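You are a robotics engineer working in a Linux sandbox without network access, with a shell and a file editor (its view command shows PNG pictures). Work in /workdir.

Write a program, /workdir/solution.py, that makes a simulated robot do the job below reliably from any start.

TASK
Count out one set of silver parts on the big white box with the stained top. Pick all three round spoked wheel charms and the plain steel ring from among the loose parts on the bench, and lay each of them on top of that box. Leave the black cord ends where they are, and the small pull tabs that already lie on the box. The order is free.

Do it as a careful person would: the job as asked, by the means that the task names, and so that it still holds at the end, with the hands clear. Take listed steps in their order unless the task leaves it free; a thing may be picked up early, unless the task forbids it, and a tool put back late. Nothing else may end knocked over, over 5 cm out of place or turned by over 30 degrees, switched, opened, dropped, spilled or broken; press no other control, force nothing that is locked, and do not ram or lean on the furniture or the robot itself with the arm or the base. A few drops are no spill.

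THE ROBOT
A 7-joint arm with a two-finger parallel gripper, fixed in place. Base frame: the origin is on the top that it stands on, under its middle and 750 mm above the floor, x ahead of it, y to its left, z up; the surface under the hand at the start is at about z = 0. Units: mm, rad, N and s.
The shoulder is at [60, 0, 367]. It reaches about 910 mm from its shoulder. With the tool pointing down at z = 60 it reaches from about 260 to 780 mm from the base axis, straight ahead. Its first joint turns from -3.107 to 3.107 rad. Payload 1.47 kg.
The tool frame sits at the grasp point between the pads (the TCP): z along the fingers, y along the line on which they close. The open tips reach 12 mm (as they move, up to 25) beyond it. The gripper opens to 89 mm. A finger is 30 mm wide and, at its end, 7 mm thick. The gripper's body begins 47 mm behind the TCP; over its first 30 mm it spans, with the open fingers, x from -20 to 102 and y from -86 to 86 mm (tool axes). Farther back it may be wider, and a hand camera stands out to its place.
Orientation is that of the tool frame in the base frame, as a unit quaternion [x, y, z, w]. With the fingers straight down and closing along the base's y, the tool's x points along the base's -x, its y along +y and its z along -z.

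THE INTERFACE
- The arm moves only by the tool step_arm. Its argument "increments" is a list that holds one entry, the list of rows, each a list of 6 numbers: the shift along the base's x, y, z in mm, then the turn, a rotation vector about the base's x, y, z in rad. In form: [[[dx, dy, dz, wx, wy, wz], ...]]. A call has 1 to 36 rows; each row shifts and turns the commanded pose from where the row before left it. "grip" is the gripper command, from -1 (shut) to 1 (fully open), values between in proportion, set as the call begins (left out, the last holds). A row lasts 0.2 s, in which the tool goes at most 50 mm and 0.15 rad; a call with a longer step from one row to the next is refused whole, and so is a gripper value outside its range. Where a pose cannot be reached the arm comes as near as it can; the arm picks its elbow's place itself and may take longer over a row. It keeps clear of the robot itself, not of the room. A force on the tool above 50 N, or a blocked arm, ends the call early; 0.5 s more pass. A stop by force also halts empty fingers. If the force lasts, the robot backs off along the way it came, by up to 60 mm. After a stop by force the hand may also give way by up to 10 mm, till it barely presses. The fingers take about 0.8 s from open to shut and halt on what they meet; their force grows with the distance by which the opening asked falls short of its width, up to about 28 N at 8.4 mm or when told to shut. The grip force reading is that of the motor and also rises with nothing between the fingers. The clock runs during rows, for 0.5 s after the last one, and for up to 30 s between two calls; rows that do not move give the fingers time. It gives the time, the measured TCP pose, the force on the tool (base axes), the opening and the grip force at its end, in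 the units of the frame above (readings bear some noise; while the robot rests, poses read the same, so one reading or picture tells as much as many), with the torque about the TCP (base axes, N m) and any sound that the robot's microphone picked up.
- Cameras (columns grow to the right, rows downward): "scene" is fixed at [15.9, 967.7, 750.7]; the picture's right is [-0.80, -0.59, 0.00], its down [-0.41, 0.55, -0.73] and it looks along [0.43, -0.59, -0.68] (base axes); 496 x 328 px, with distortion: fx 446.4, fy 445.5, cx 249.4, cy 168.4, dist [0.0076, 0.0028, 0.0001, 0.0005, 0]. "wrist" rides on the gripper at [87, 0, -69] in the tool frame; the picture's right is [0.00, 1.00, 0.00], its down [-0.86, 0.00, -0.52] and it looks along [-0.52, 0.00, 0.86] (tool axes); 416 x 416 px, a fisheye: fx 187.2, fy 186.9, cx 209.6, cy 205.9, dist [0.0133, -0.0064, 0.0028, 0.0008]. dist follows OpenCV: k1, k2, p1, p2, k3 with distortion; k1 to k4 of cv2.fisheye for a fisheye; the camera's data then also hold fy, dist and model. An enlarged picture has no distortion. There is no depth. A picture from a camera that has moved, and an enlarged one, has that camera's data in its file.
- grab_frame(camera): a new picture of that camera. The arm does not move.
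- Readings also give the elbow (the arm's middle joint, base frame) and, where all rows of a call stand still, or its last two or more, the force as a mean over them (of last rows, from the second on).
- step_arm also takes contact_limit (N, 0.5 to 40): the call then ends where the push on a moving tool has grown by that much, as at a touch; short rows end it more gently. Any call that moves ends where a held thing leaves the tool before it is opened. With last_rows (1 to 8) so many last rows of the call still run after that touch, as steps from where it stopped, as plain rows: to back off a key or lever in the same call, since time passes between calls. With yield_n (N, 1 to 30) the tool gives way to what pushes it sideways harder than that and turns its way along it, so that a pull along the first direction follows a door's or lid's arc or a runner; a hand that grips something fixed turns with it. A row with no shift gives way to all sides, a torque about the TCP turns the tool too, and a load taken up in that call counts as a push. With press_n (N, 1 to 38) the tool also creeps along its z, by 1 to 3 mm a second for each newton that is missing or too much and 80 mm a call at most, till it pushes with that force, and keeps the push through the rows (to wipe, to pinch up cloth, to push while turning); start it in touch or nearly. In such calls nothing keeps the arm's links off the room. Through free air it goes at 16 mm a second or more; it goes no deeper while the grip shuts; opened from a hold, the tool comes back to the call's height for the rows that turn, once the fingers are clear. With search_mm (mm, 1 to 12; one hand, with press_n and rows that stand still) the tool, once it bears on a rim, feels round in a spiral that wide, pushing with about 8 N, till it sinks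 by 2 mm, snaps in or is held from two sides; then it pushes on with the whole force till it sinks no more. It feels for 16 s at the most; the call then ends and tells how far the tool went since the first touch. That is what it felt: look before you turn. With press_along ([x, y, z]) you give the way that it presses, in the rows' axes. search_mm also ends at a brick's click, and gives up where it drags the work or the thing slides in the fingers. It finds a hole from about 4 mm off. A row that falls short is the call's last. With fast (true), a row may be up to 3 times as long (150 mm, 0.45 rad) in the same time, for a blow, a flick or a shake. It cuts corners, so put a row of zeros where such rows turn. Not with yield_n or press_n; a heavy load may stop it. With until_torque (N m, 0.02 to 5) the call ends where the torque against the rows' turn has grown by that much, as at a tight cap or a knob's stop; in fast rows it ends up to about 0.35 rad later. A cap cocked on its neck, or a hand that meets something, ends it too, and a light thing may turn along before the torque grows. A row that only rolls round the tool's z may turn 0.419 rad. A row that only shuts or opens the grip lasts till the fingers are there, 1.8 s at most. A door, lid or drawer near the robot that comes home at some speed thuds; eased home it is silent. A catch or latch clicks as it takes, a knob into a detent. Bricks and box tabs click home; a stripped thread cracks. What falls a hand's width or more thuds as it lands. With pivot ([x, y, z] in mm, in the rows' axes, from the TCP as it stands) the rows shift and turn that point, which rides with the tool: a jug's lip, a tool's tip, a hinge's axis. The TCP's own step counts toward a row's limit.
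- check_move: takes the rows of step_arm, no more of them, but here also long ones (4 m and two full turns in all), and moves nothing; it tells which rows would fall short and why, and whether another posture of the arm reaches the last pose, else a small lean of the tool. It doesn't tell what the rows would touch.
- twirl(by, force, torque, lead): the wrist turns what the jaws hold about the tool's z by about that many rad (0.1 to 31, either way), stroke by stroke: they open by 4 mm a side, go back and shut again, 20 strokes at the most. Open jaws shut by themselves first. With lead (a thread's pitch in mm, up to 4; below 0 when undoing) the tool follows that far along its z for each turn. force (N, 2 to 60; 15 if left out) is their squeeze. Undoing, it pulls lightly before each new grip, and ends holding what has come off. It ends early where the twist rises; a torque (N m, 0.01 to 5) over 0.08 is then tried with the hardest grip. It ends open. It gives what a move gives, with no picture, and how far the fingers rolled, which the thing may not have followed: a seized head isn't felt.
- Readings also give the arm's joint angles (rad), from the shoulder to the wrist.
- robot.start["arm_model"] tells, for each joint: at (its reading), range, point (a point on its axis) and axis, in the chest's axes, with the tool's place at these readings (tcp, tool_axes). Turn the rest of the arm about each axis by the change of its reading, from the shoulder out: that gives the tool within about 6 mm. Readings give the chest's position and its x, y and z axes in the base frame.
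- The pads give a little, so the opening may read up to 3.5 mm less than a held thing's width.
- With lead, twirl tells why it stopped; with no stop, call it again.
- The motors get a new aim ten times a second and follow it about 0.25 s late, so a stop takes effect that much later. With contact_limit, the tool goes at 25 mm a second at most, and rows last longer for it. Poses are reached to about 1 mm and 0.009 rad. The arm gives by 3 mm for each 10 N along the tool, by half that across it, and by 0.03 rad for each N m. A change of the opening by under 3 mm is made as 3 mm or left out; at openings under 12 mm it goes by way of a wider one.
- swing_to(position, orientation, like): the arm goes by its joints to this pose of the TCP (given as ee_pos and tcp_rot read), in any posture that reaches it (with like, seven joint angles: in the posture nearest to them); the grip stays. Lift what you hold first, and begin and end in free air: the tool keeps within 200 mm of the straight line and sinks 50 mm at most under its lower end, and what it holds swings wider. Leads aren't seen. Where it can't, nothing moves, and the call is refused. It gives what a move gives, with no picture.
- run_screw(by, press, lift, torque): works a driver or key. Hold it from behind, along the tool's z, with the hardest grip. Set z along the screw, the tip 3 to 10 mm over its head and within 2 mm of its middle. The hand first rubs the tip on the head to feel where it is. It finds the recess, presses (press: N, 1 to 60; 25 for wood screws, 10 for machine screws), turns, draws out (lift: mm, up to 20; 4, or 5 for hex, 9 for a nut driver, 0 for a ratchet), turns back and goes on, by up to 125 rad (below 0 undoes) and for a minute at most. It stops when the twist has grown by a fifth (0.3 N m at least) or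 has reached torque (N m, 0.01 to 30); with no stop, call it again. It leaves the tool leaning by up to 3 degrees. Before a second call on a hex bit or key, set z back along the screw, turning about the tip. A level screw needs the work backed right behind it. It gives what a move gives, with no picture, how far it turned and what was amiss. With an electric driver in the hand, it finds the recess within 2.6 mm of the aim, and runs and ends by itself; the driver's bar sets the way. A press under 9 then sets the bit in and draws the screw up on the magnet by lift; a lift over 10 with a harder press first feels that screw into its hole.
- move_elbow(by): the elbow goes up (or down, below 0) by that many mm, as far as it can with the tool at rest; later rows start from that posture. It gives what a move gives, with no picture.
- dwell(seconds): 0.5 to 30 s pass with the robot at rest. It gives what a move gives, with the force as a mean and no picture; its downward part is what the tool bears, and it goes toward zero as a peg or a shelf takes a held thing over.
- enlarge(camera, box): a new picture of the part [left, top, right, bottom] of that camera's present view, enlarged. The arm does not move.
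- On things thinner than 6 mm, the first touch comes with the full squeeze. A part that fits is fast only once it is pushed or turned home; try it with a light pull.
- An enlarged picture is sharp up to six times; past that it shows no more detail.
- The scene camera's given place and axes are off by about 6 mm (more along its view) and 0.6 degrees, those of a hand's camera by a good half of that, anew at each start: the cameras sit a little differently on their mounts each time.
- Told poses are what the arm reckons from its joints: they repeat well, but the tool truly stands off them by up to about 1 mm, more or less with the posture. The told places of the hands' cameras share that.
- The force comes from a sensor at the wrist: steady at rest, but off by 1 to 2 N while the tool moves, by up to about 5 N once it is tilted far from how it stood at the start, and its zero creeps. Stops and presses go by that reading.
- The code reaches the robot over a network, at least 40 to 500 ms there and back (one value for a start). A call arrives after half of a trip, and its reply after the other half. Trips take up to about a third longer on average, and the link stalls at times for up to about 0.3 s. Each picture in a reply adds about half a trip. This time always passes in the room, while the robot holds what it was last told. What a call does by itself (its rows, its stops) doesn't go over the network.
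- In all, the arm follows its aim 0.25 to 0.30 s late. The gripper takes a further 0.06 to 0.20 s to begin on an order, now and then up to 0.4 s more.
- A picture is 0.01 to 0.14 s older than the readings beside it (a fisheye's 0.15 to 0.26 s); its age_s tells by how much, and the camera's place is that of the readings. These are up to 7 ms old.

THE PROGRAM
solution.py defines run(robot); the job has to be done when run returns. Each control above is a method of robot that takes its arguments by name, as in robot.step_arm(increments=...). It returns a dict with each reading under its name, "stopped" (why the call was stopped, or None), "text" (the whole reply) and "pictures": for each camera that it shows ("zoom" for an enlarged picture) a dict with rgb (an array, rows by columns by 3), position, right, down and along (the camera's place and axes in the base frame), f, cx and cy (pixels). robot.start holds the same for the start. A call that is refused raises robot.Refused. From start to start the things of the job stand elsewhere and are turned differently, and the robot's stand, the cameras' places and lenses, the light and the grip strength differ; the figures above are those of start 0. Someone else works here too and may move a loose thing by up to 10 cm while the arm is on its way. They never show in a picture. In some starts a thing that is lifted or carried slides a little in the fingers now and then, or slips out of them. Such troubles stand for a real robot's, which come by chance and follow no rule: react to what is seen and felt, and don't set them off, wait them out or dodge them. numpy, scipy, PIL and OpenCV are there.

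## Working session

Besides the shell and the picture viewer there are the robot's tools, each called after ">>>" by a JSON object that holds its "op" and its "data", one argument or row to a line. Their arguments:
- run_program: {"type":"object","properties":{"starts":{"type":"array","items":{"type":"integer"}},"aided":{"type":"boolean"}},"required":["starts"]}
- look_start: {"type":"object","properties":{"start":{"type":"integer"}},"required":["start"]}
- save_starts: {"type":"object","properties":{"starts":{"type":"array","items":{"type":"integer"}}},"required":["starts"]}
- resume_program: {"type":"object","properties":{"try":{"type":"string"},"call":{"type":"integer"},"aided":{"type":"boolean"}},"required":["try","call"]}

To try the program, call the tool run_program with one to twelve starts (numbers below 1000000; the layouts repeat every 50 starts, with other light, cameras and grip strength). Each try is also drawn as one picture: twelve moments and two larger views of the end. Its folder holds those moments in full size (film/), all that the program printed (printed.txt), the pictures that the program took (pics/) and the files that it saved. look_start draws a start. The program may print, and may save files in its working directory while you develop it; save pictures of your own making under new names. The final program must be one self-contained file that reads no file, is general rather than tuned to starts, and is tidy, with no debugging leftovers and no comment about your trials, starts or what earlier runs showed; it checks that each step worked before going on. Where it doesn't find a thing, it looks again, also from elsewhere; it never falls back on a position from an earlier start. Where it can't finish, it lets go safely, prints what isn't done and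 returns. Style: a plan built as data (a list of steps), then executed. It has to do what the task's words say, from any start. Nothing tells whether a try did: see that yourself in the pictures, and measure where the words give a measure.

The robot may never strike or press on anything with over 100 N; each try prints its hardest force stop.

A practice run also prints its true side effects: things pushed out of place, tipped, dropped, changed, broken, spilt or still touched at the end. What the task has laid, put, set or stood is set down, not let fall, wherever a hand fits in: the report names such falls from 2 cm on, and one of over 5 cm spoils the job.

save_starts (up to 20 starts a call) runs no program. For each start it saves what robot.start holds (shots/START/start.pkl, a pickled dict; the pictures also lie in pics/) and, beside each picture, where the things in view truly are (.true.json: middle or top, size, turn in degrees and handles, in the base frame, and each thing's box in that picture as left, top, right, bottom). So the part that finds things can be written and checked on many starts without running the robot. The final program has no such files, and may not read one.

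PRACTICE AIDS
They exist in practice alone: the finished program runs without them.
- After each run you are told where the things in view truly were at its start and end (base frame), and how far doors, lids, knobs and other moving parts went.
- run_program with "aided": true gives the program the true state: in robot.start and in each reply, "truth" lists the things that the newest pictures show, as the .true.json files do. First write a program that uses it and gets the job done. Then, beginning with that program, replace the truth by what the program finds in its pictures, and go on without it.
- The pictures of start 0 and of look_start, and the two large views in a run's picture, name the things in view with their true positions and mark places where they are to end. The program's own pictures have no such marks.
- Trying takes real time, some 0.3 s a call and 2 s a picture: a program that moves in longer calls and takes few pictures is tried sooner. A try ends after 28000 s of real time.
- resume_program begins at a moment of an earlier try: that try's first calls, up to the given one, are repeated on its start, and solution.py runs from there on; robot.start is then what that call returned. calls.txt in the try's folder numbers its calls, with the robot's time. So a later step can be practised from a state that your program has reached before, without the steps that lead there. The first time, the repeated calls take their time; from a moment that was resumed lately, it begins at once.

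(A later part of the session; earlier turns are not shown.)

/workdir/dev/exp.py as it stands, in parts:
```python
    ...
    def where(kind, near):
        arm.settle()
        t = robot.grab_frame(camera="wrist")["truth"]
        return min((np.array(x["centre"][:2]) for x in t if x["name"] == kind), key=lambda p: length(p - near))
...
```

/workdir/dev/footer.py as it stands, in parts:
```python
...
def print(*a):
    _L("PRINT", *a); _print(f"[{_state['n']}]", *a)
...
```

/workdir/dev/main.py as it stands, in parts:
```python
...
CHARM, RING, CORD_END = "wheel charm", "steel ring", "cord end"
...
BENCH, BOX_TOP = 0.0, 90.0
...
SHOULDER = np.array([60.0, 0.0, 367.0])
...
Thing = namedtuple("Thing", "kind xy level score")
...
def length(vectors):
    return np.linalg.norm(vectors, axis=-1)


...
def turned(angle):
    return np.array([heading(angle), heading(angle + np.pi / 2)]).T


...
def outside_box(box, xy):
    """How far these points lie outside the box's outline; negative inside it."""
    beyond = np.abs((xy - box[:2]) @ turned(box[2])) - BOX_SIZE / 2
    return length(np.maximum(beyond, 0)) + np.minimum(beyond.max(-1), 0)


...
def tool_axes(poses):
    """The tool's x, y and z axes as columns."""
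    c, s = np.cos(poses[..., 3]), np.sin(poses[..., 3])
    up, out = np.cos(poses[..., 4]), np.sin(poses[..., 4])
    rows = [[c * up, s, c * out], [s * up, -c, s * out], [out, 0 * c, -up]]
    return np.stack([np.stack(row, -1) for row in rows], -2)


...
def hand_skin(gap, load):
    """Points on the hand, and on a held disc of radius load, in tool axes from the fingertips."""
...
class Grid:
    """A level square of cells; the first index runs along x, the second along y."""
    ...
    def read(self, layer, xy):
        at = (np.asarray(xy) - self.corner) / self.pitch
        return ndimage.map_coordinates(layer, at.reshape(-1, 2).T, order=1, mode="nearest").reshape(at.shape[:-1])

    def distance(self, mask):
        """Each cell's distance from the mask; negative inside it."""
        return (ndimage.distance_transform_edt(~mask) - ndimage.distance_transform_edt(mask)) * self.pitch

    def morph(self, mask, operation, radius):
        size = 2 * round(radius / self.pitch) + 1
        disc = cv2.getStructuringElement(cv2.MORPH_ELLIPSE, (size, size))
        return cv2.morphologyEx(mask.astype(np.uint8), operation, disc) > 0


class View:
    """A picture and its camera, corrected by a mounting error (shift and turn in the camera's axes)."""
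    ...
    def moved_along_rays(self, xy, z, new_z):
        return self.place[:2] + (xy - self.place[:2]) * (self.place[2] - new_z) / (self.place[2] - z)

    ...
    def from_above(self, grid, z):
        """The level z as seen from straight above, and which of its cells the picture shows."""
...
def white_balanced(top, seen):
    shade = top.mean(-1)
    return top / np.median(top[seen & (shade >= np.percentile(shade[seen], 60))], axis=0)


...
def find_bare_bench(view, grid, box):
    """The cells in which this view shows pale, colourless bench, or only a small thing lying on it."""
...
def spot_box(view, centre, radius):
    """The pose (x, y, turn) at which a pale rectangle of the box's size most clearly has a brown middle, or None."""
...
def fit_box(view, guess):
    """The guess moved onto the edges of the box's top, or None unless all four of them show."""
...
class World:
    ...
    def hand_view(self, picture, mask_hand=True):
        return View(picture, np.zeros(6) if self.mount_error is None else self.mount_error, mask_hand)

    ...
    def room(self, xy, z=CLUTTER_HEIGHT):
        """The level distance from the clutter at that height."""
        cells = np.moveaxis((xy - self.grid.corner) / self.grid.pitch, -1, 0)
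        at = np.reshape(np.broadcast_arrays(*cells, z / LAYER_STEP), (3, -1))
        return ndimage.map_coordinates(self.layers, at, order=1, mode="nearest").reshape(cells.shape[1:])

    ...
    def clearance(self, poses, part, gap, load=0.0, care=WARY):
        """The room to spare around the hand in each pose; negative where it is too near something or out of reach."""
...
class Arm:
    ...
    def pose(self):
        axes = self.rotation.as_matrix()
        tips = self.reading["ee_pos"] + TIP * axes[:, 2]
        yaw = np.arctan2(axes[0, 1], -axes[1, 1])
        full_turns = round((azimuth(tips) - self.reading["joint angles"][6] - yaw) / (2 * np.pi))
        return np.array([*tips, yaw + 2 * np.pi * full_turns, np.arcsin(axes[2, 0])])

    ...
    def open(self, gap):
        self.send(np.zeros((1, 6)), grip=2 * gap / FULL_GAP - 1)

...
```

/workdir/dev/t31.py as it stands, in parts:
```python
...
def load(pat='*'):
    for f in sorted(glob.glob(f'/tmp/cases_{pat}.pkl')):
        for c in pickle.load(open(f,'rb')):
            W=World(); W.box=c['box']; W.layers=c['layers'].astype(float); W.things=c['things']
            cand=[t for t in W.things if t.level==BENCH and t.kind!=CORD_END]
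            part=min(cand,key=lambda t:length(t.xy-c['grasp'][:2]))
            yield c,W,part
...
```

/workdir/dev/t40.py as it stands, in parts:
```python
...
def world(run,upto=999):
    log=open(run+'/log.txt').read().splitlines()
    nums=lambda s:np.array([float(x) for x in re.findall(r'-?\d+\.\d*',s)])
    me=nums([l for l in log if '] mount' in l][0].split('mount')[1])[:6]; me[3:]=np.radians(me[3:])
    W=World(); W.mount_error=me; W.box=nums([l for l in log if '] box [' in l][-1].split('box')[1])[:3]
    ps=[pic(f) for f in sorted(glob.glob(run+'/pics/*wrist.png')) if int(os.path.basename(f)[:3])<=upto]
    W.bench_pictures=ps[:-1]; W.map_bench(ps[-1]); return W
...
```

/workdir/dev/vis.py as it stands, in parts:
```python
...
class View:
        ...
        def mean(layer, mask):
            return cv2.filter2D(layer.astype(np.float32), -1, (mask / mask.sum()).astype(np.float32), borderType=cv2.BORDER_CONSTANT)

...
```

View /workdir/runs/047_start42/film.png

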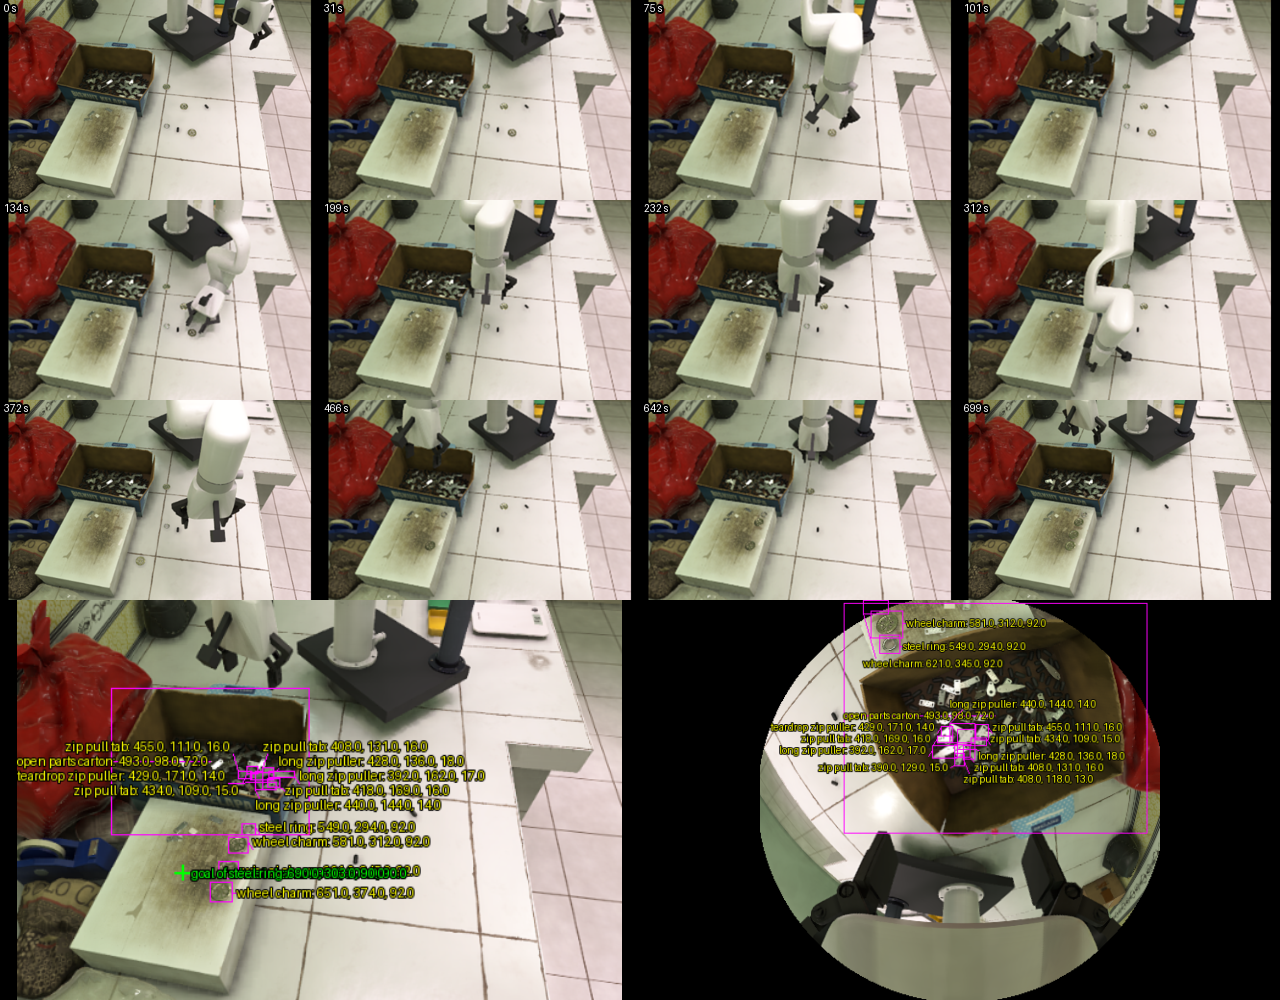

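```bash
cd /workdir && grep -h -A12 "open parts carton" shots/*/pics/*scene.true.json | head -40; python - <<'EOF'
import json,glob
for f in sorted(glob.glob('/workdir/shots/*/pics/*.true.json')):
    d=json.load(open(f)); d=d if isinstance(d,list) else d.get('things',d)
    for t in d:
        if 'carton' in t['name']: print(f.split('/')[3],t); break
EOF
ls runs/047_start42/pics | grep wrist.png | tr '\n' ' '
```

```text
{"time_s": 0.0, "things": [{"name": "wheel charm", "centre": [336.0, 299.0, 2.0], "size": [34.0, 32.0, 4.0], "yaw": -132.0, "tilt": 0, "foot_top_z": [0.0, 4.0], "box": [298, 181, 313, 193]}, {"name": "white counting box top", "top": [671.0, 652.0, 90.0], "size": [270.0, 210.0], "yaw": -93.0}, {"name": "wheel charm", "centre": [307.0, 633.0, 2.0], "size": [34.0, 32.0, 4.0], "yaw": 21.0, "tilt": 0, "foot_top_z": [0.0, 4.0], "box": [177, 264, 194, 280]}, {"name": "wheel charm", "centre": [452.0, 320.0, 2.0], "size": [34.0, 32.0, 4.0], "yaw": -85.0, "tilt": 0, "foot_top_z": [0.0, 4.0], "box": [263, 153, 277, 164]}, {"name": "steel ring", "centre": [318.0, 544.0, 2.0], "size": [25.0, 25.0, 6.0], "yaw": 110.0, "tilt": 0, "foot_top_z": [-1.0, 5.0], "box": [215, 241, 225, 251]}, {"name": "zip pull tab", "centre": [593.0, 331.0, 16.0], "size": [28.0, 11.0, 2.0], "yaw": 10.0, "tilt": 14, "foot_top_z": [13.0, 20.0], "box": [230, 117, 239, 124]}, {"name": "zip pull tab", "centre": [609.0, 276.0, 16.0], "size": [28.0, 11.0, 2.0], "yaw": -115.0, "tilt": 4, "foot_top_z": [15.0, 18.0], "box": [244, 106, 255, 111]}, {"name": "long zip puller", "centre": [604.0, 348.0, 18.0], "size": [54.0, 16.0, 2.0], "yaw": 25.0, "tilt": 4, "foot_top_z": [15.0, 21.0], "box": [218, 115, 234, 125]}, {"name": "teardrop zip puller", "centre": [611.0, 314.0, 12.0], "size": [28.0, 17.0, 2.0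], "yaw": 80.0, "tilt": 32, "foot_top_z": [3.0, 22.0], "box": [233, 111, 242, 117]}, {"name": "zip pull tab", "centre": [618.0, 285.0, 15.0], "size": [28.0, 11.0, 2.0], "yaw": 164.0, "tilt": 4, "foot_top_z": [13.0, 17.0], "box": [241, 103, 248, 112]}, {"name": "long zip puller", "centre": [608.0, 363.0, 14.0], "size": [54.0, 16.0, 2.0], "yaw": -62.0, "tilt": 0, "foot_top_z": [13.0, 15.0], "box": [215, 115, 228, 130]}, {"name": "cord end", "centre": [614.0, 255.0, 9.0], "size": [21.0, 9.0, 9.0], "yaw": 20.0, "tilt": 0, "foot_top_z": [4.0, 13.0], "box": [251, 103, 259, 108]}, {"name": "zip pull tab", "centre": [628.0, 334.0, 15.0], "size": [28.0, 11.0, 2.0], "yaw": -33.0, "tilt": 6, "foot_top_z": [13.0, 18.0], "box": [225, 109, 229, 116]}, {"name": "zip pull tab", "centre": [630.0, 312.0, 10.0], "size": [28.0, 11.0, 2.0], "yaw": -1.0, "tilt": 41, "foot_top_z": [4.0, 17.0], "box": [230, 106, 237, 115]}, {"name": "open parts carton", "centre": [677.0, 367.0, 72.0], "size": [280.0, 354.0, 143.0], "yaw": -90.0, "tilt": 0, "foot_top_z": [0.0, 143.0], "box": [132, 15, 283, 168]}, {"name": "zip pull tab", "centre": [624.0, 382.0, 14.0], "size": [28.0, 11.0, 2.0], "yaw": -48.0, "tilt": 19, "foot_top_z": [10.0, 17.0], "box": [209, 118, 215, 126]}]}
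--
{"time_s": 0.0, "things": [{"name": "wheel charm", "centre": [372.0, 443.0, 2.0], "size": [34.0, 32.0, 4.0], "yaw": -37.0, "tilt": 0, "foot_top_z": [0.0, 4.0], "box": [314, 187, 326, 197]}, {"name": "white counting box top", "top": [723.0, 340.0, 90.0], "size": [270.0, 210.0], "yaw": -138.0}, {"name": "wheel charm", "centre": [377.0, 387.0, 2.0], "size": [34.0, 32.0, 4.0], "yaw": 3.0, "tilt": 0, "foot_top_z": [0.0, 4.0], "box": [297, 177, 309, 187]}, {"name": "wheel charm", "centre": [438.0, 516.0, 2.0], "size": [34.0, 32.0, 4.0], "yaw": 117.0, "tilt": 0, "foot_top_z": [0.0, 4.0], "box": [322, 216, 334, 228]}, {"name": "steel ring", "centre": [312.0, 240.0, 2.0], "size": [25.0, 25.0, 6.0], "yaw": -136.0, "tilt": 0, "foot_top_z": [-1.0, 5.0]}, {"name": "blue tissue pack", "centre": [378.0, -67.0, 23.0], "corners": [[405.0, -147.0, 18.0], [459.0, -94.0, 18.0], [351.0, 14.0, 29.0], [296.0, -39.0, 29.0]], "top_z": 47.0, "box": [175, 91, 223, 106]}, {"name": "zip pull tab", "centre": [484.0, 49.0, 14.0], "size": [28.0, 11.0, 2.0], "yaw": -150.0, "tilt": 0, "foot_top_z": [13.0, 15.0], "box": [197, 139, 202, 145]}, {"name": "zip pull tab", "centre": [465.0, 63.0, 14.0], "size": [28.0, 11.0, 2.0], "yaw": -175.0, "tilt": 0, "foot_top_z": [13.0, 15.0], "box": [203, 138, 211, 144]}, {"name": "open parts carton", "centre": [526.0, 135.0, 72.0], "size": [280.0, 354.0, 143.0], "yaw": -135.0, "tilt": 0, "foot_top_z": [0.0, 143.0], "box": [135, 101, 270, 198]}, {"name": "zip pull tab", "centre": [507.0, 52.0, 14.0], "size": [28.0, 11.0, 2.0], "yaw": 52.0, "tilt": 3, "foot_top_z": [13.0, 16.0], "box": [193, 143, 197, 150]}, {"name": "zip pull tab", "centre": [549.0, -4.0, 16.0], "size": [28.0, 11.0, 2.0], "yaw": 169.0, "tilt": 6, "foot_top_z": [13.0, 18.0], "box": [169, 142, 178, 148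]}, {"name": "zip pull tab", "centre": [543.0, 37.0, 18.0], "size": [28.0, 11.0, 2.0], "yaw": -86.0, "tilt": 17, "foot_top_z": [15.0, 20.0], "box": [179, 147, 187, 154]}, {"name": "zip pull tab", "centre": [494.0, 71.0, 14.0], "size": [28.0, 11.0, 2.0], "yaw": 139.0, "tilt": 0, "foot_top_z": [13.0, 15.0], "box": [198, 145, 207, 149]}, {"name": "zip pull tab", "centre": [443.0, 99.0, 15.0], "size": [28.0, 11.0, 2.0], "yaw": -6.0, "tilt": 6, "foot_top_z": [12.0, 17.0], "box": [215, 139, 224, 145]}, {"name": "zip pull tab", "centre": [457.0, 97.0, 14.0], "size": [28.0, 11.0, 2.0], "yaw": -50.0, "tilt": 6, "foot_top_z": [13.0, 16.0]}, {"name": "zip pull tab", "centre": [502.0, 93.0, 15.0], "size": [28.0, 11.0, 2.0], "yaw": -24.0, "tilt": 14, "foot_top_z": [10.0, 19.0], "box": [201, 149, 210, 155]}]}
--
{"time_s": 0.0, "things": [{"name": "wheel charm", "centre": [297.0, 236.0, 2.0], "size": [34.0, 32.0, 4.0], "yaw": -78.0, "tilt": 0, "foot_top_z": [0.0, 4.0], "box": [273, 232, 290, 247]}, {"name": "white counting box top", "top": [723.0, 340.0, 90.0], "size": [270.0, 210.0], "yaw": -138.0}, {"name": "wheel charm", "centre": [429.0, 405.0, 2.0], "size": [34.0, 32.0, 4.0], "yaw": 48.0, "tilt": 0, "foot_top_z": [0.0, 4.0], "box": [169, 228, 186, 244]}, {"name": "wheel charm", "centre": [404.0, 519.0, 2.0], "size": [34.0, 32.0, 4.0], "yaw": 94.0, "tilt": 0, "foot_top_z": [0.0, 4.0], "box": [125, 268, 142, 285]}, {"name": "steel ring", "centre": [441.0, 563.0, 2.0], "size": [25.0, 25.0, 6.0], "yaw": 119.0, "tilt": 0, "foot_top_z": [-1.0, 5.0], "box": [99, 269, 111, 280]}, {"name": "open parts carton", "centre": [526.0, 134.0, 72.0], "size": [280.0, 354.0, 143.0], "yaw": -135.0, "tilt": 0, "foot_top_z": [0.0, 143.0], "box": [175, 43, 326, 207]}, {"name": "zip pull tab", "centre":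 [489.0, 147.0, 16.0], "size": [28.0, 11.0, 2.0], "yaw": -13.0, "tilt": 1, "foot_top_z": [15.0, 17.0], "box": [257, 149, 265, 158]}, {"name": "teardrop zip puller", "centre": [514.0, 159.0, 14.0], "size": [28.0, 17.0, 2.0], "yaw": -57.0, "tilt": 1, "foot_top_z": [13.0, 15.0], "box": [247, 144, 254, 154]}, {"name": "zip pull tab", "centre": [504.0, 104.0, 15.0], "size": [28.0, 11.0, 2.0], "yaw": -12.0, "tilt": 13, "foot_top_z": [13.0, 18.0], "box": [268, 136, 276, 145]}, {"name": "zip pull tab", "centre": [525.0, 110.0, 14.0], "size": [28.0, 11.0, 2.0], "yaw": 176.0, "tilt": 0, "foot_top_z": [13.0, 15.0], "box": [259, 131, 269, 141]}, {"name": "zip pull tab", "centre": [488.0, 134.0, 14.0], "size": [28.0, 11.0, 2.0], "yaw": -81.0, "tilt": 1, "foot_top_z": [13.0, 15.0], "box": [263, 146, 271, 155]}, {"name": "zip pull tab", "centre": [502.0, 93.0, 15.0], "size": [28.0, 11.0, 2.0], "yaw": -24.0, "tilt": 14, "foot_top_z": [10.0, 19.0], "box": [273, 135, 280, 143]}, {"name": "zip pull tab", "centre": [468.0, 145.0, 15.0], "size": [28.0, 11.0, 2.0], "yaw": -78.0, "tilt": 6, "foot_top_z": [13.0, 18.0], "box": [261, 154, 273, 163]}, {"name": "zip pull tab", "centre": [568.0, 133.0, 16.0], "size": [28.0, 11.0, 2.0], "yaw": -24.0, "tilt": 14, "foot_top_z": [12.0, 19.0], "box": [243, 124, 249, 134]}, {"name": "long zip puller", "centre": [461.0, 173.0, 18.0], "size": [54.0, 16.0, 2.0], "yaw": -20.0, "tilt": 4, "foot_top_z": [15.0, 21.0], "box": [254, 156, 263, 175]}, {"name": "cord end", "centre": [519.0, 135.0, 9.0], "size": [21.0, 9.0, 9.0], "yaw": -111.0, "tilt": 0, "foot_top_z": [4.0, 13.0], "box": [253, 142, 262, 146]}]}
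--
{"time_s": 0.0, "things": [{"name": "wheel charm", "centre": [420.0, 511.0, 2.0], "size": [34.0, 32.0, 4.0], "yaw": 11.0, "tilt": 0, "foot_top_z": [0.0, 4.0], "box": [192, 238, 209, 249]}, {"name": "white counting box top", "top": [671.0, 651.0, 90.0], "size": [270.0, 210.0], "yaw": -93.0}, {"name": "wheel charm", "centre": [412.0, 247.0, 2.0], "size": [34.0, 32.0, 4.0], "yaw": -168.0, "tilt": 0, "foot_top_z": [0.0, 4.0], "box": [317, 233, 334, 245]}, {"name": "wheel charm", "centre": [323.0, 367.0, 2.0], "size": [34.0, 32.0, 4.0], "yaw": -32.0, "tilt": 0, "foot_top_z": [0.0, 4.0], "box": [267, 265, 284, 278]}, {"name": "steel ring", "centre": [302.0, 608.0, 2.0], "size": [25.0, 25.0, 6.0], "yaw": 96.0, "tilt": 0, "foot_top_z": [-1.0, 5.0], "box": [142, 283, 154, 293]}, {"name": "zip pull tab", "centre": [585.0, 266.0, 14.0], "size": [28.0, 11.0, 2.0], "yaw": 9.0, "tilt": 2, "foot_top_z": [13.0, 15.0]}, {"name": "zip pull tab", "centre": [582.0, 317.0, 15.0], "size": [28.0, 11.0, 2.0], "yaw": -137.0, "tilt": 7, "foot_top_z": [13.0, 17.0]}, {"name": "zip pull tab", "centre": [609.0, 276.0, 16.0], "size": [28.0, 11.0, 2.0], "yaw": -115.0, "tilt": 4, "foot_top_z": [15.0, 18.0]}, {"name": "long zip puller", "centre": [560.0, 341.0, 17.0], "size": [54.0, 16.0, 2.0], "yaw": 2.0, "tilt": 5, "foot_top_z": [13.0, 20.0]}, {"name": "zip pull tab", "centre": [593.0, 331.0, 16.0], "size": [28.0, 11.0, 2.0], "yaw": 10.0, "tilt": 14, "foot_top_z": [13.0, 20.0]}, {"name": "zip pull tab", "centre": [574.0, 365.0, 16.0], "size": [28.0, 11.0, 2.0], "yaw": -25.0, "tilt": 0, "foot_top_z": [15.0, 17.0]}, {"name": "small glue bottle", "centre": [590.0, 113.0, 9.0], "size": [87.0, 18.0, 18.0], "yaw": -109.0, "tilt": 0, "foot_top_z": [0.0, 18.0], "box": [344, 182, 380, 192]}, {"name": "long zip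 puller", "centre": [604.0, 348.0, 18.0], "size": [54.0, 16.0, 2.0], "yaw": 25.0, "tilt": 4, "foot_top_z": [15.0, 21.0]}, {"name": "zip pull tab", "centre": [628.0, 334.0, 15.0], "size": [28.0, 11.0, 2.0], "yaw": -33.0, "tilt": 6, "foot_top_z": [13.0, 18.0]}, {"name": "long zip puller", "centre": [608.0, 363.0, 14.0], "size": [54.0, 16.0, 2.0], "yaw": -62.0, "tilt": 0, "foot_top_z": [13.0, 15.0]}, {"name": "open parts carton", "centre": [677.0, 367.0, 72.0], "size": [280.0, 354.0, 143.0], "yaw": -90.0, "tilt": 0, "foot_top_z": [0.0, 143.0], "box": [200, 101, 322, 213]}]}
1 {'name': 'open parts carton', 'centre': [677.0, 367.0, 72.0], 'size': [280.0, 354.0, 143.0], 'yaw': -90.0, 'tilt': 0, 'foot_top_z': [0.0, 143.0], 'box': [132, 15, 283, 168]}
1 {'name': 'open parts carton', 'centre': [677.0, 367.0, 72.0], 'size': [280.0, 354.0, 143.0], 'yaw': -90.0, 'tilt': 0, 'foot_top_z': [0.0, 143.0], 'box': [174, 180, 317, 308]}
13 {'name': 'open parts carton', 'centre': [526.0, 135.0, 72.0], 'size': [280.0, 354.0, 143.0], 'yaw': -135.0, 'tilt': 0, 'foot_top_z': [0.0, 143.0], 'box': [135, 101, 270, 198]}
13 {'name': 'open parts carton', 'centre': [526.0, 135.0, 72.0], 'size': [280.0, 354.0, 143.0], 'yaw': -135.0, 'tilt': 0, 'foot_top_z': [0.0, 143.0], 'box': [182, 80, 369, 281]}
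16 {'name': 'open parts carton', 'centre': [526.0, 134.0, 72.0], 'size': [280.0, 354.0, 143.0], 'yaw': -135.0, 'tilt': 0, 'foot_top_z': [0.0, 143.0], 'box': [175, 43, 326, 207]}
16 {'name': 'open parts carton', 'centre': [526.0, 134.0, 72.0], 'size': [280.0, 354.0, 143.0], 'yaw': -135.0, 'tilt': 0, 'foot_top_z': [0.0, 143.0], 'box': [57, 10, 357, 290]}
6 {'name': 'open parts carton', 'centre': [677.0, 367.0, 72.0], 'size': [280.0, 354.0, 143.0], 'yaw': -90.0, 'tilt': 0, 'foot_top_z': [0.0, 143.0], 'box': [200, 101, 322, 213]}
6 {'name': 'open parts carton', 'centre': [677.0, 367.0, 72.0], 'size': [280.0, 354.0, 143.0], 'yaw': -90.0, 'tilt': 0, 'foot_top_z': [0.0, 143.0], 'box': [205, 168, 362, 316]}
138_wrist.png 142_wrist.png 146_wrist.png 153_wrist.png 157_wrist.png 182_wrist.png 189_wrist.png 208_wrist.png 213_wrist.png 220_wrist.png 225_wrist.png 229_wrist.png 234_wrist.png 239_wrist.png 260_wrist.png 266_wrist.png 287_wrist.png 293_wrist.png 313_wrist.png 320_wrist.png 327_wrist.png 331_wrist.png 344_wrist.png 348_wrist.png 359_wrist.png 370_wrist.png 380_wrist.png 391_wrist.png 411_wrist.png 
```

```bash
cd /workdir/dev && cat > t47.py <<'EOF'
from t40 import *
run='../runs/047_start42'
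for f in sorted(glob.glob(run+'/pics/*wrist.png'))[-14:]: print(os.path.basename(f), np.round(pic(f)['position']))
def carton(xy,c=(491,100),yaw=-135):
    b=np.abs((xy-np.array(c))@turned(np.radians(yaw)))-np.array([140,177]); return length(np.maximum(b,0))+np.minimum(b.max(-1),0)
ims=[]
for upto in (344,348,411):
    W=world(run,upto); pose=np.array([292.7,251.6,58,.82,0]); skin=hand_skin(47.0,0.0)
    pts=pose[:3]+skin@tool_axes(pose).T; d=carton(pts[:,:2]); ok=pts[:,2]<150; k=np.where(ok,d,99).argmin()
    print(upto,'nearest',pts[k].round(),skin[k],'true',d[k].round(1),'map',W.room(pts[k,:2],pts[k,2]).round(1),'clearance',[W.clearance((pose*[1,1,0,1,1]+[0,0,h,0,0])[None],Thing(CHARM,pose[:2],0,1),47.0).round(1)[0] for h in (0,15,35,60,90)])
    g=Grid((340,190),130,0.5); v=W.hand_view(W.bench_pictures[-1]); top,seen=v.from_above(g,140.)
    im=(top*seen[...,None]).clip(0,255).astype(np.uint8)[...,::-1].copy()
    im[np.abs(carton(g.xy))<0.3]=(0,0,255); im[np.abs(W.room(g.xy,0.))<0.3]=(255,0,0); im[np.abs(W.room(g.xy,55.))<0.3]=(0,255,0); im[np.abs(W.room(g.xy,110.))<0.3]=(0,255,255)
    for p in pts[ok]: cv2.circle(im,tuple(int(x) for x in ((p[:2]-g.corner)/g.pitch)[::-1]),1,(255,0,255),-1)
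    ims.append(im)
cv2.imwrite('m1.png',np.hstack(ims))
EOF
python t47.py
```

```text
266_wrist.png [654. 500. 274.]
287_wrist.png [610. 265. 414.]
293_wrist.png [353. 425. 274.]
313_wrist.png [599. 296. 415.]
320_wrist.png [557. 477. 353.]
327_wrist.png [366. 394. 353.]
331_wrist.png [357. 280. 273.]
344_wrist.png [352. 314. 274.]
348_wrist.png [354. 316. 273.]
359_wrist.png [354. 316. 274.]
370_wrist.png [353. 317. 273.]
380_wrist.png [354. 316. 273.]
391_wrist.png [354. 316. 274.]
411_wrist.png [627. 238. 414.]
344 nearest [334. 186. 108.] [-20.    74.69 -50.  ] true -4.9 map 14.3 clearance [np.float64(19.5), np.float64(16.4), np.float64(9.1), np.float64(7.3), np.float64(7.3)]
348 nearest [334. 186. 108.] [-20.    74.69 -50.  ] true -4.9 map 14.3 clearance [np.float64(19.5), np.float64(16.4), np.float64(9.1), np.float64(7.3), np.float64(7.3)]
411 nearest [334. 186. 108.] [-20.    74.69 -50.  ] true -4.9 map 14.3 clearance [np.float64(19.7), np.float64(16.5), np.float64(9.3), np.float64(7.5), np.float64(7.5)]
```

View /workdir/dev/m1.png

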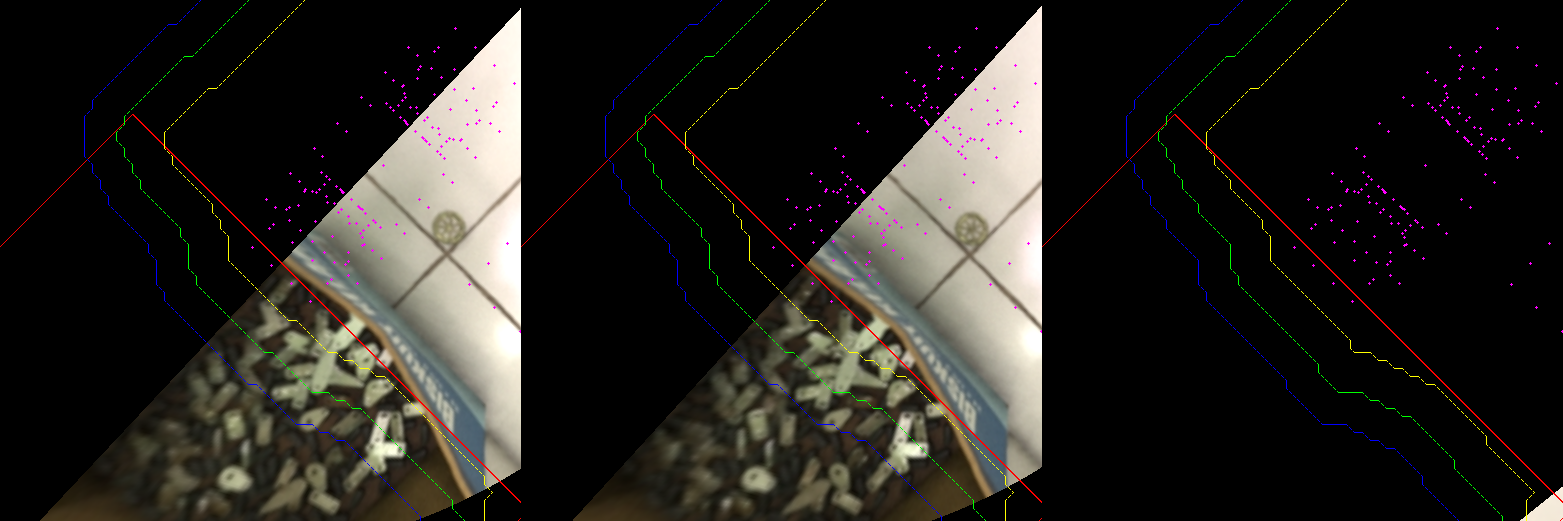

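```bash
cd /workdir/dev && cat > t48.py <<'EOF'
from t40 import *
run='../runs/047_start42'
def carton(xy,c=(491,100),yaw=-135):
    b=np.abs((xy-np.array(c))@turned(np.radians(yaw)))-np.array([140,177]); return length(np.maximum(b,0))+np.minimum(b.max(-1),0)
W=world(run,344); ims=[]
for p in W.bench_pictures:
    v=W.hand_view(p); m=find_bare_bench(v,W.grid,W.box)
    g=Grid((370,190),150,1.0); top,seen=v.from_above(g,0.)
    im=(top*seen[...,None]).clip(0,255).astype(np.uint8)[...,::-1].copy()
    im[np.abs(carton(g.xy))<0.6]=(0,0,255); im[np.abs(W.grid.read(W.grid.distance(m),g.xy))<0.9]=(0,255,0)
    cv2.putText(im,str(v.place.round()),(2,14),0,0.45,(0,255,255)); ims.append(im)
cv2.imwrite('m1.png',np.vstack([np.hstack(ims[k:k+4]) for k in (0,4,8)]))
EOF
python t48.py
```

```text
(no output)
```

View /workdir/dev/m1.png

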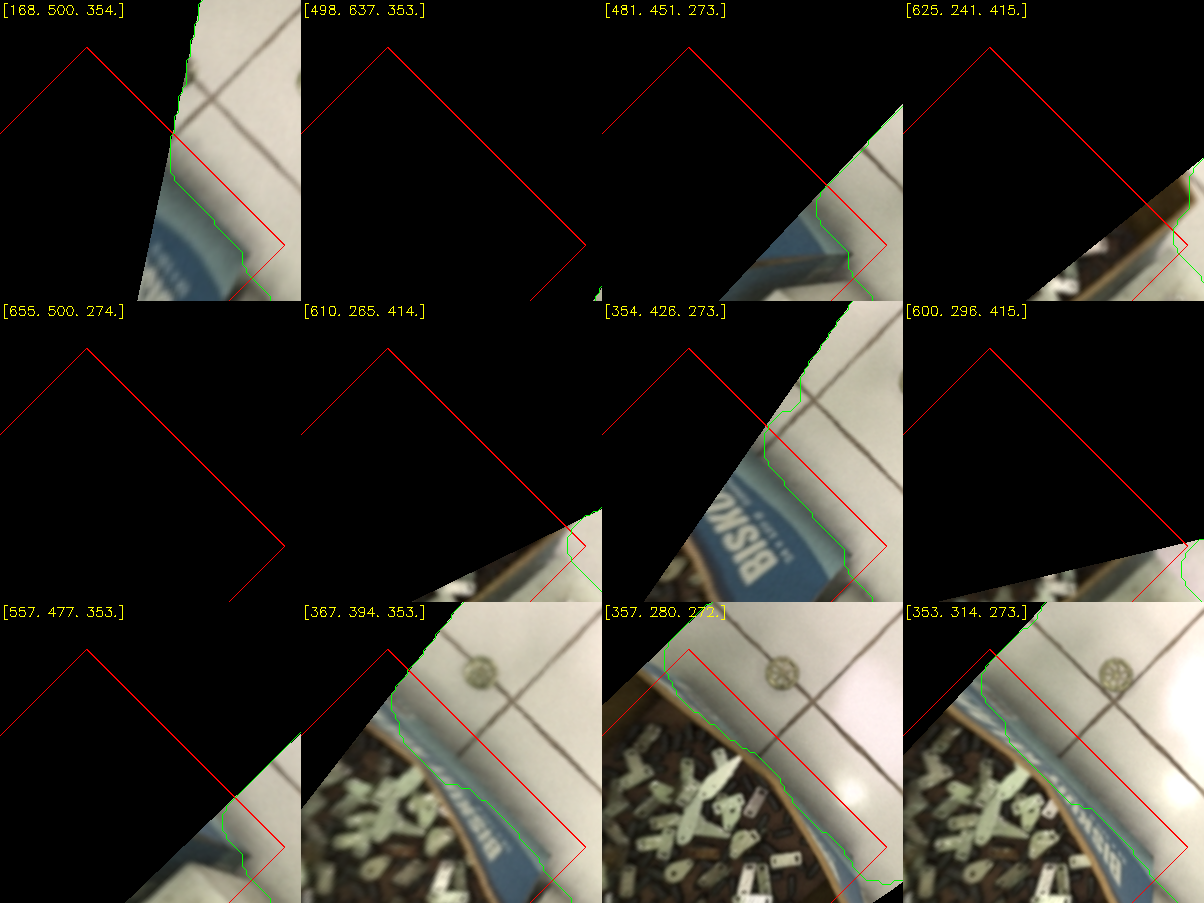

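```bash
cd /workdir/dev && cat > t49.py <<'EOF'
from t40 import *
import pickle
nums=lambda s:np.array([float(x) for x in re.findall(r'-?\d+\.\d*',s)])
data=[]
for run in sorted(glob.glob('../runs/0[1-4]*')):
    if not os.path.exists(run+'/log.txt'): continue
    log=open(run+'/log.txt').read().splitlines()
    try:
        me=nums([l for l in log if '] mount' in l][0].split('mount')[1])[:6]; me[3:]=np.radians(me[3:])
        k=[i for i,l in enumerate(log) if '] mount' in l][0]
        box=nums([l for l in log[k:] if '] box [' in l][0].split('box')[1])[:3]
    except Exception: continue
    data.append((run,me,box,sorted(glob.glob(run+'/pics/*wrist.png'))))
pickle.dump(data,open('views.pkl','wb'))
seen={}
for run,me,box,f in data: seen.setdefault(int(run.split('start')[1]),(run[8:],box,len(f)))
for k in sorted(seen): print(seen[k])
EOF
python t49.py; nproc
```

```text
('019_start0', array([669.82, 652.07,   1.52]), 11)
('010_start1', array([669.67, 649.08,   1.51]), 11)
('010_start2', array([724.49, 338.29,   0.74]), 12)
('020_start3', array([669.79, 652.22,   1.52]), 16)
('012_start4', array([667.24, 651.61,   1.51]), 17)
('019_start5', array([718.36, 339.35,   0.74]), 16)
('019_start6', array([672.12, 651.56,   1.52]), 10)
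('019_start7', array([669.83, 650.27,   1.52]), 8)
('012_start8', array([722.77, 340.08,   0.73]), 14)
('019_start9', array([666.68, 647.79,   1.52]), 16)
('019_start10', array([668.91, 652.33,   1.51]), 14)
('012_start11', array([672.47, 652.42,   1.52]), 58)
('019_start12', array([723.59, 342.05,   0.73]), 10)
('022_start13', array([723.8 , 337.86,   0.73]), 18)
('020_start14', array([722.75, 341.25,   0.73]), 6)
('012_start15', array([726.74, 341.53,   0.73]), 11)
('020_start16', array([721.7 , 340.54,   0.73]), 58)
('020_start17', array([671.75, 656.31,   1.52]), 16)
('020_start18', array([670.37, 653.68,   1.52]), 19)
('022_start19', array([669.88, 652.43,   1.52]), 18)
('029_start23', array([933.89, -13.23,   0.74]), 20)
('039_start40', array([724.51, 342.23,   0.73]), 9)
('042_start41', array([724.55, 342.31,   0.73]), 42)
('044_start42', array([689.26, 307.1 ,   0.73]), 41)
('044_start45', array([672.74, 650.18,   1.52]), 16)
('044_start48', array([670.1 , 650.94,   1.52]), 77)
('044_start49', array([725.59, 341.21,   0.73]), 29)
('024_start51', array([672.84, 652.98,   1.52]), 18)
('024_start52', array([723.13, 337.51,   0.73]), 18)
('024_start54', array([670.73, 649.17,   1.52]), 19)
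('024_start55', array([721.37, 340.77,   0.74]), 19)
('024_start57', array([669.95, 651.48,   1.52]), 70)
('024_start58', array([722.01, 340.69,   0.73]), 19)
('024_start61', array([670.8 , 653.59,   1.52]), 16)
('024_start63', array([723.77, 340.62,   0.73]), 19)
('024_start65', array([725.55, 342.07,   0.73]), 17)
('024_start66', array([722.45, 340.76,   0.73]), 18)
('024_start67', array([670.82, 653.53,   1.52]), 16)
('024_start68', array([672.18, 649.34,   1.52]), 15)
('026_start104', array([672.82, 652.68,   1.52]), 18)
('026_start107', array([671.01, 653.7 ,   1.52]), 17)
('026_start111', array([672.69, 651.  ,   1.52]), 17)
('026_start114', array([723.43, 339.38,   0.73]), 13)
('026_start117', array([672.28, 654.25,   1.52]), 19)
('041_start200', array([670.8 , 652.35,   1.52]), 16)
('041_start201', array([671.66, 651.9 ,   1.51]), 26)
('041_start202', array([724.23, 340.33,   0.73]), 24)
('041_start203', array([673.05, 652.61,   1.52]), 23)
('041_start204', array([672.64, 652.9 ,   1.52]), 17)
('041_start205', array([724.21, 341.39,   0.73]), 13)
('041_start206', array([671.81, 650.16,   1.52]), 16)
('041_start207', array([669.45, 653.35,   1.52]), 15)
('041_start208', array([727.63, 341.17,   0.73]), 13)
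('041_start209', array([670.11, 651.63,   1.52]), 20)
('041_start210', array([672.3 , 654.14,   1.52]), 15)
('041_start211', array([670.35, 650.72,   1.52]), 16)
2
```

```bash
cd /workdir/dev && cat > t50.py <<'EOF'
from t40 import *
import pickle
data=pickle.load(open('views.pkl','rb'))
have={d[0] for d in data}
for run in sorted(glob.glob('../runs/028*')+glob.glob('../runs/03[67]*')):
    if run in have: continue
    fs=sorted(glob.glob(run+'/pics/*wrist.png')); box=None
    for f in fs[1:4]:
        v=View(pic(f),mask_hand=True)
        if v.place[2]>390:
            b=spot_box(v,v.place[:2],450)
            if b is not None: box=fit_box(v,b); box=b if box is None else box; break
    if box is None: print('no box',run); continue
    data.append((run,np.zeros(6),box,fs))
out=[]; done=set()
for run,me,box,fs in data[::-1]:
    st=int(run.split('start')[1])
    if st in done and '047' not in run: continue
    done.add(st)
    t=box[2]%np.pi-np.pi
    c=box[:2]+turned(t)@[284,20.7]; yaw=t+np.radians(3)
    for f in fs[:24]:
        v=View(pic(f),me,True); g=Grid(SHOULDER[:2],1000,4.0) if not out else g
        top,seen=v.from_above(g,BENCH); seen&=length(g.xy-v.place[:2])<1.6*v.place[2]
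        for z in np.linspace(BENCH,BOX_TOP,5): seen&=outside_box(box,v.moved_along_rays(g.xy,BENCH,z))>0
        if seen.sum()<100: continue
        top=white_balanced(top,seen)
        i=((c-g.corner)/4).round().astype(int); sl=(slice(max(i[0]-100,0),i[0]+100),slice(max(i[1]-100,0),i[1]+100))
        out.append(dict(run=run,f=f,c=c,yaw=yaw,place=v.place,top=top[sl].astype(np.float32),seen=seen[sl],corner=g.xy[sl][0,0],box=box))
pickle.dump(out,open('/tmp/wall.pkl','wb')); print(len(out),len(done))
EOF
time python t50.py
```

```text
1400 79
real	4m42.673s
user	4m22.595s
sys	0m17.566s
```

```bash
cd /workdir/dev && cat > t51.py <<'EOF'
from t40 import *
import pickle
D=pickle.load(open('/tmp/wall.pkl','rb')); G=Grid((0,0),8,4.0)
def local(d):
    xy=d['corner']+4.0*np.stack(np.meshgrid(*[np.arange(n) for n in d['seen'].shape],indexing='ij'),-1)
    return (xy-d['c'])@turned(d['yaw'])
def finish(b):
    return G.morph(G.morph(G.morph(b,cv2.MORPH_OPEN,12),cv2.MORPH_CLOSE,20),cv2.MORPH_OPEN,32)
def rule(top,seen,sh=0.35,ch=0.13,blue=9,red=9):
    shade=top.mean(-1); c=top/shade[...,None]-1
    return finish(seen&(shade>sh)&(length(c)<ch)&(c[...,2]-c[...,0]<blue)&(c[...,0]>-red))
if __name__=='__main__':
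    # mean picture of where 'bare' is found in the carton's frame, to get its foot
    acc=np.zeros((161,161)); n=np.zeros_like(acc)
    for d in D:
        uv=local(d); b=rule(d['top'],d['seen'],blue=0.06); ij=(uv/4+80).round().astype(int); ok=d['seen']&((ij>=0)&(ij<161)).all(-1)
        np.add.at(acc,tuple(ij[ok].T),b[ok]); np.add.at(n,tuple(ij[ok].T),1)
    m=acc/np.maximum(n,1); im=cv2.applyColorMap((np.sqrt(m)*255).astype(np.uint8),cv2.COLORMAP_JET); im=cv2.resize(im,None,fx=5,fy=5,interpolation=0)
    cv2.rectangle(im,(int((80.5-177/4)*5),int((80.5-35)*5)),(int((80.5+177/4)*5),int((80.5+35)*5)),(255,255,255),1); cv2.imwrite('m1.png',im)
    print('across',[(4*(j-80),round(m[65:95,j].mean(),2)) for j in range(30,52)])
    print('along',[(4*(i-80),round(m[i,50:62].mean(),2)) for i in range(100,122)])
EOF
python t51.py
```

```text
across [(-200, np.float64(0.93)), (-196, np.float64(0.93)), (-192, np.float64(0.92)), (-188, np.float64(0.91)), (-184, np.float64(0.91)), (-180, np.float64(0.89)), (-176, np.float64(0.88)), (-172, np.float64(0.85)), (-168, np.float64(0.82)), (-164, np.float64(0.77)), (-160, np.float64(0.69)), (-156, np.float64(0.56)), (-152, np.float64(0.31)), (-148, np.float64(0.07)), (-144, np.float64(0.01)), (-140, np.float64(0.0)), (-136, np.float64(0.0)), (-132, np.float64(0.0)), (-128, np.float64(0.0)), (-124, np.float64(0.0)), (-120, np.float64(0.0)), (-116, np.float64(0.0))]
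along [(80, np.float64(0.0)), (84, np.float64(0.0)), (88, np.float64(0.0)), (92, np.float64(0.0)), (96, np.float64(0.0)), (100, np.float64(0.0)), (104, np.float64(0.0)), (108, np.float64(0.0)), (112, np.float64(0.0)), (116, np.float64(0.0)), (120, np.float64(0.0)), (124, np.float64(0.0)), (128, np.float64(0.01)), (132, np.float64(0.05)), (136, np.float64(0.11)), (140, np.float64(0.12)), (144, np.float64(0.14)), (148, np.float64(0.17)), (152, np.float64(0.18)), (156, np.float64(0.22)), (160, np.float64(0.24)), (164, np.float64(0.27))]
```

View /workdir/dev/m1.png

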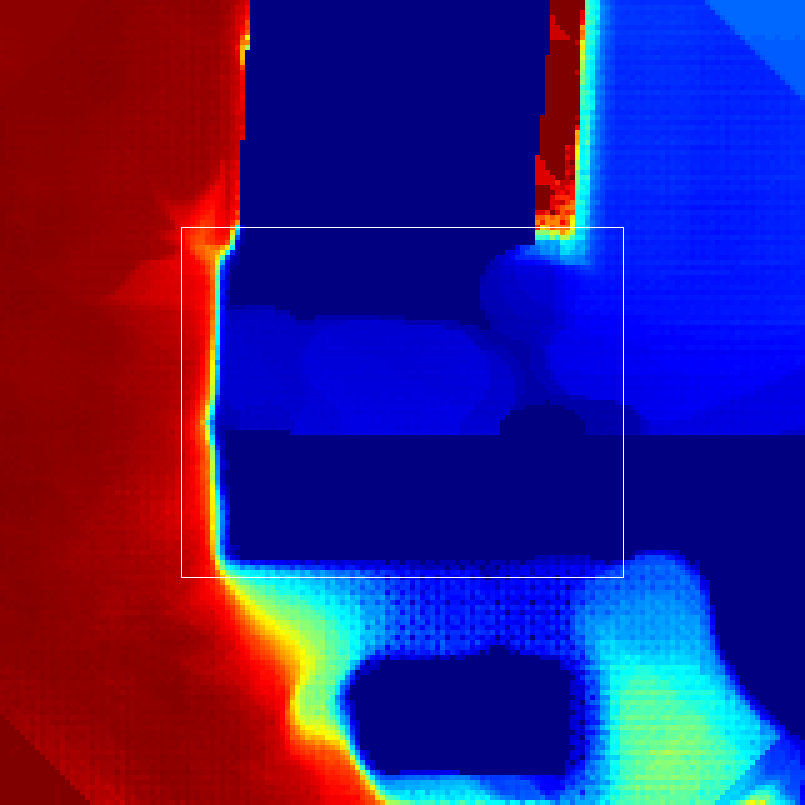

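```bash
cd /workdir/dev && cat > t52.py <<'EOF'
from t51 import *
from collections import defaultdict
D=[d for d in D if 'start23' not in d['run']]
for d in D:
    uv=local(d); d['depth']=-(np.abs(uv)-[130,150]).max(-1); d['side']=(uv[...,1]<-100)&(np.abs(uv[...,0])<115)
    cam=(d['place'][:2]-d['c'])@turned(d['yaw']); d['good']=cam[1]<-215
    d['band']=d['side']&(d['depth']<-8)&(d['depth']>-60)&ndimage.binary_erosion(d['seen'],iterations=10)
def ev(name,fn):
    leak=defaultdict(float); loss=defaultdict(list)
    for d in D:
        b=fn(d['top'],d['seen']); m=b&d['side']
        if m.any(): leak[d['run'][8:]]=max(leak[d['run'][8:]],d['depth'][m].max())
        if d['good'] and d['band'].sum()>100: loss[d['run'][8:]].append(1-b[d['band']].mean())
    L=np.array(list(leak.values())); S={k:np.mean(v) for k,v in loss.items()}
    print(name,'leak pct50/90/max',np.percentile(L,[50,75,90,100]).round(),'n>10',(L>10).sum(),'n>15',(L>15).sum(),'| loss mean',np.mean(list(S.values())).round(4),'worst',[(k,round(v,2)) for k,v in sorted(S.items(),key=lambda x:-x[1])[:3]],'| leaks',[(k,round(v)) for k,v in sorted(leak.items(),key=lambda x:-x[1])[:5]])
if __name__=='__main__':
    from functools import partial
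    ev('now',rule)
    for b in (0.12,0.10,0.08,0.06,0.04): ev(f'blue{b}',partial(rule,blue=b))
    for r in (0.06,0.05,0.04,0.03): ev(f'red{r}',partial(rule,red=r))
    for s in (0.42,0.5): ev(f'shade{s}',partial(rule,sh=s))
    for c in (0.1,0.08): ev(f'chroma{c}',partial(rule,ch=c))
EOF
python t52.py | sed 's/np.float64//g'
```

```text
now leak pct50/90/max [11. 14. 21. 47.] n>10 49 n>15 18 | loss mean 0.0007 worst [('043_start8', (0.01)), ('027_start3', (0.0)), ('020_start11', (0.0))] | leaks [('036_start34', 47), ('047_start42', 28), ('024_start67', 25), ('037_start48', 25), ('041_start206', 24)]
blue0.12 leak pct50/90/max [ 8. 11. 16. 47.] n>10 29 n>15 10 | loss mean 0.0009 worst [('024_start52', (0.01)), ('043_start8', (0.01)), ('041_start210', (0.0))] | leaks [('036_start34', 47), ('037_start48', 23), ('026_start117', 23), ('024_start67', 21), ('037_start43', 21)]
blue0.1 leak pct50/90/max [ 8. 11. 15. 47.] n>10 24 n>15 8 | loss mean 0.0019 worst [('024_start52', (0.07)), ('012_start15', (0.01)), ('041_start210', (0.01))] | leaks [('036_start34', 47), ('026_start117', 19), ('028_start21', 18), ('024_start67', 17), ('037_start43', 17)]
blue0.08 leak pct50/90/max [ 6.  9. 12. 47.] n>10 16 n>15 5 | loss mean 0.0113 worst [('024_start52', (0.27)), ('012_start15', (0.16)), ('026_start57', (0.08))] | leaks [('036_start34', 47), ('028_start21', 18), ('024_start67', 17), ('037_start45', 16), ('026_start117', 15)]
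blue0.06 leak pct50/90/max [ 3.  6. 11. 47.] n>10 10 n>15 3 | loss mean 0.0664 worst [('033_start7', (0.87)), ('024_start52', (0.61)), ('026_start57', (0.51))] | leaks [('036_start34', 47), ('028_start21', 18), ('037_start45', 16), ('044_start5', 14), ('037_start42', 11)]
blue0.04 leak pct50/90/max [ 2.  5.  9. 47.] n>10 7 n>15 2 | loss mean 0.1977 worst [('026_start57', (1.0)), ('024_start52', (1.0)), ('033_start7', (0.94))] | leaks [('036_start34', 47), ('037_start45', 16), ('028_start21', 14), ('044_start5', 11), ('047_start42', 11)]
red0.06 leak pct50/90/max [ 6.  9. 14. 47.] n>10 16 n>15 7 | loss mean 0.0139 worst [('024_start52', (0.21)), ('012_start15', (0.15)), ('026_start16', (0.11))] | leaks [('036_start34', 47), ('026_start117', 19), ('028_start21', 18), ('024_start67', 17), ('037_start43', 16)]
red0.05 leak pct50/90/max [ 4.  6. 11. 47.] n>10 10 n>15 3 | loss mean 0.0419 worst [('024_start52', (0.46)), ('026_start16', (0.37)), ('012_start15', (0.29))] | leaks [('036_start34', 47), ('028_start21', 18), ('037_start45', 16), ('037_start43', 12), ('044_start5', 12)]
red0.04 leak pct50/90/max [ 3.  5.  9. 47.] n>10 7 n>15 2 | loss mean 0.1351 worst [('033_start7', (0.93)), ('024_start52', (0.75)), ('026_start16', (0.68))] | leaks [('036_start34', 47), ('037_start45', 16), ('028_start21', 14), ('044_start5', 11), ('037_start48', 11)]
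red0.03 leak pct50/90/max [ 1.  4.  7. 47.] n>10 3 n>15 1 | loss mean 0.3296 worst [('028_start20', (1.0)), ('026_start57', (1.0)), ('024_start52', (1.0))] | leaks [('036_start34', 47), ('037_start45', 12), ('047_start42', 11), ('028_start21', 10), ('036_start33', 9)]
shade0.42 leak pct50/90/max [ 6. 11. 13. 47.] n>10 21 n>15 6 | loss mean 0.011 worst [('027_start3', (0.06)), ('020_start11', (0.05)), ('041_start204', (0.03))] | leaks [('036_start34', 47), ('047_start42', 28), ('024_start68', 24), ('037_start43', 24), ('041_start210', 20)]
shade0.5 leak pct50/90/max [ 2.  4.  9. 47.] n>10 6 n>15 3 | loss mean 0.072 worst [('027_start3', (0.19)), ('020_start11', (0.16)), ('028_start29', (0.15))] | leaks [('036_start34', 47), ('037_start43', 24), ('041_start210', 20), ('041_start207', 14), ('037_start47', 11)]
chroma0.1 leak pct50/90/max [ 8. 11. 15. 23.] n>10 29 n>15 8 | loss mean 0.0011 worst [('024_start51', (0.02)), ('024_start52', (0.01)), ('043_start8', (0.01))] | leaks [('037_start48', 23), ('024_start67', 21), ('037_start43', 21), ('041_start206', 20), ('026_start117', 19)]
chroma0.08 leak pct50/90/max [ 6.  9. 14. 19.] n>10 14 n>15 7 | loss mean 0.0171 worst [('024_start52', (0.16)), ('026_start16', (0.09)), ('012_start15', (0.09))] | leaks [('026_start117', 19), ('028_start21', 18), ('024_start67', 17), ('037_start48', 17), ('037_start43', 16)]
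```

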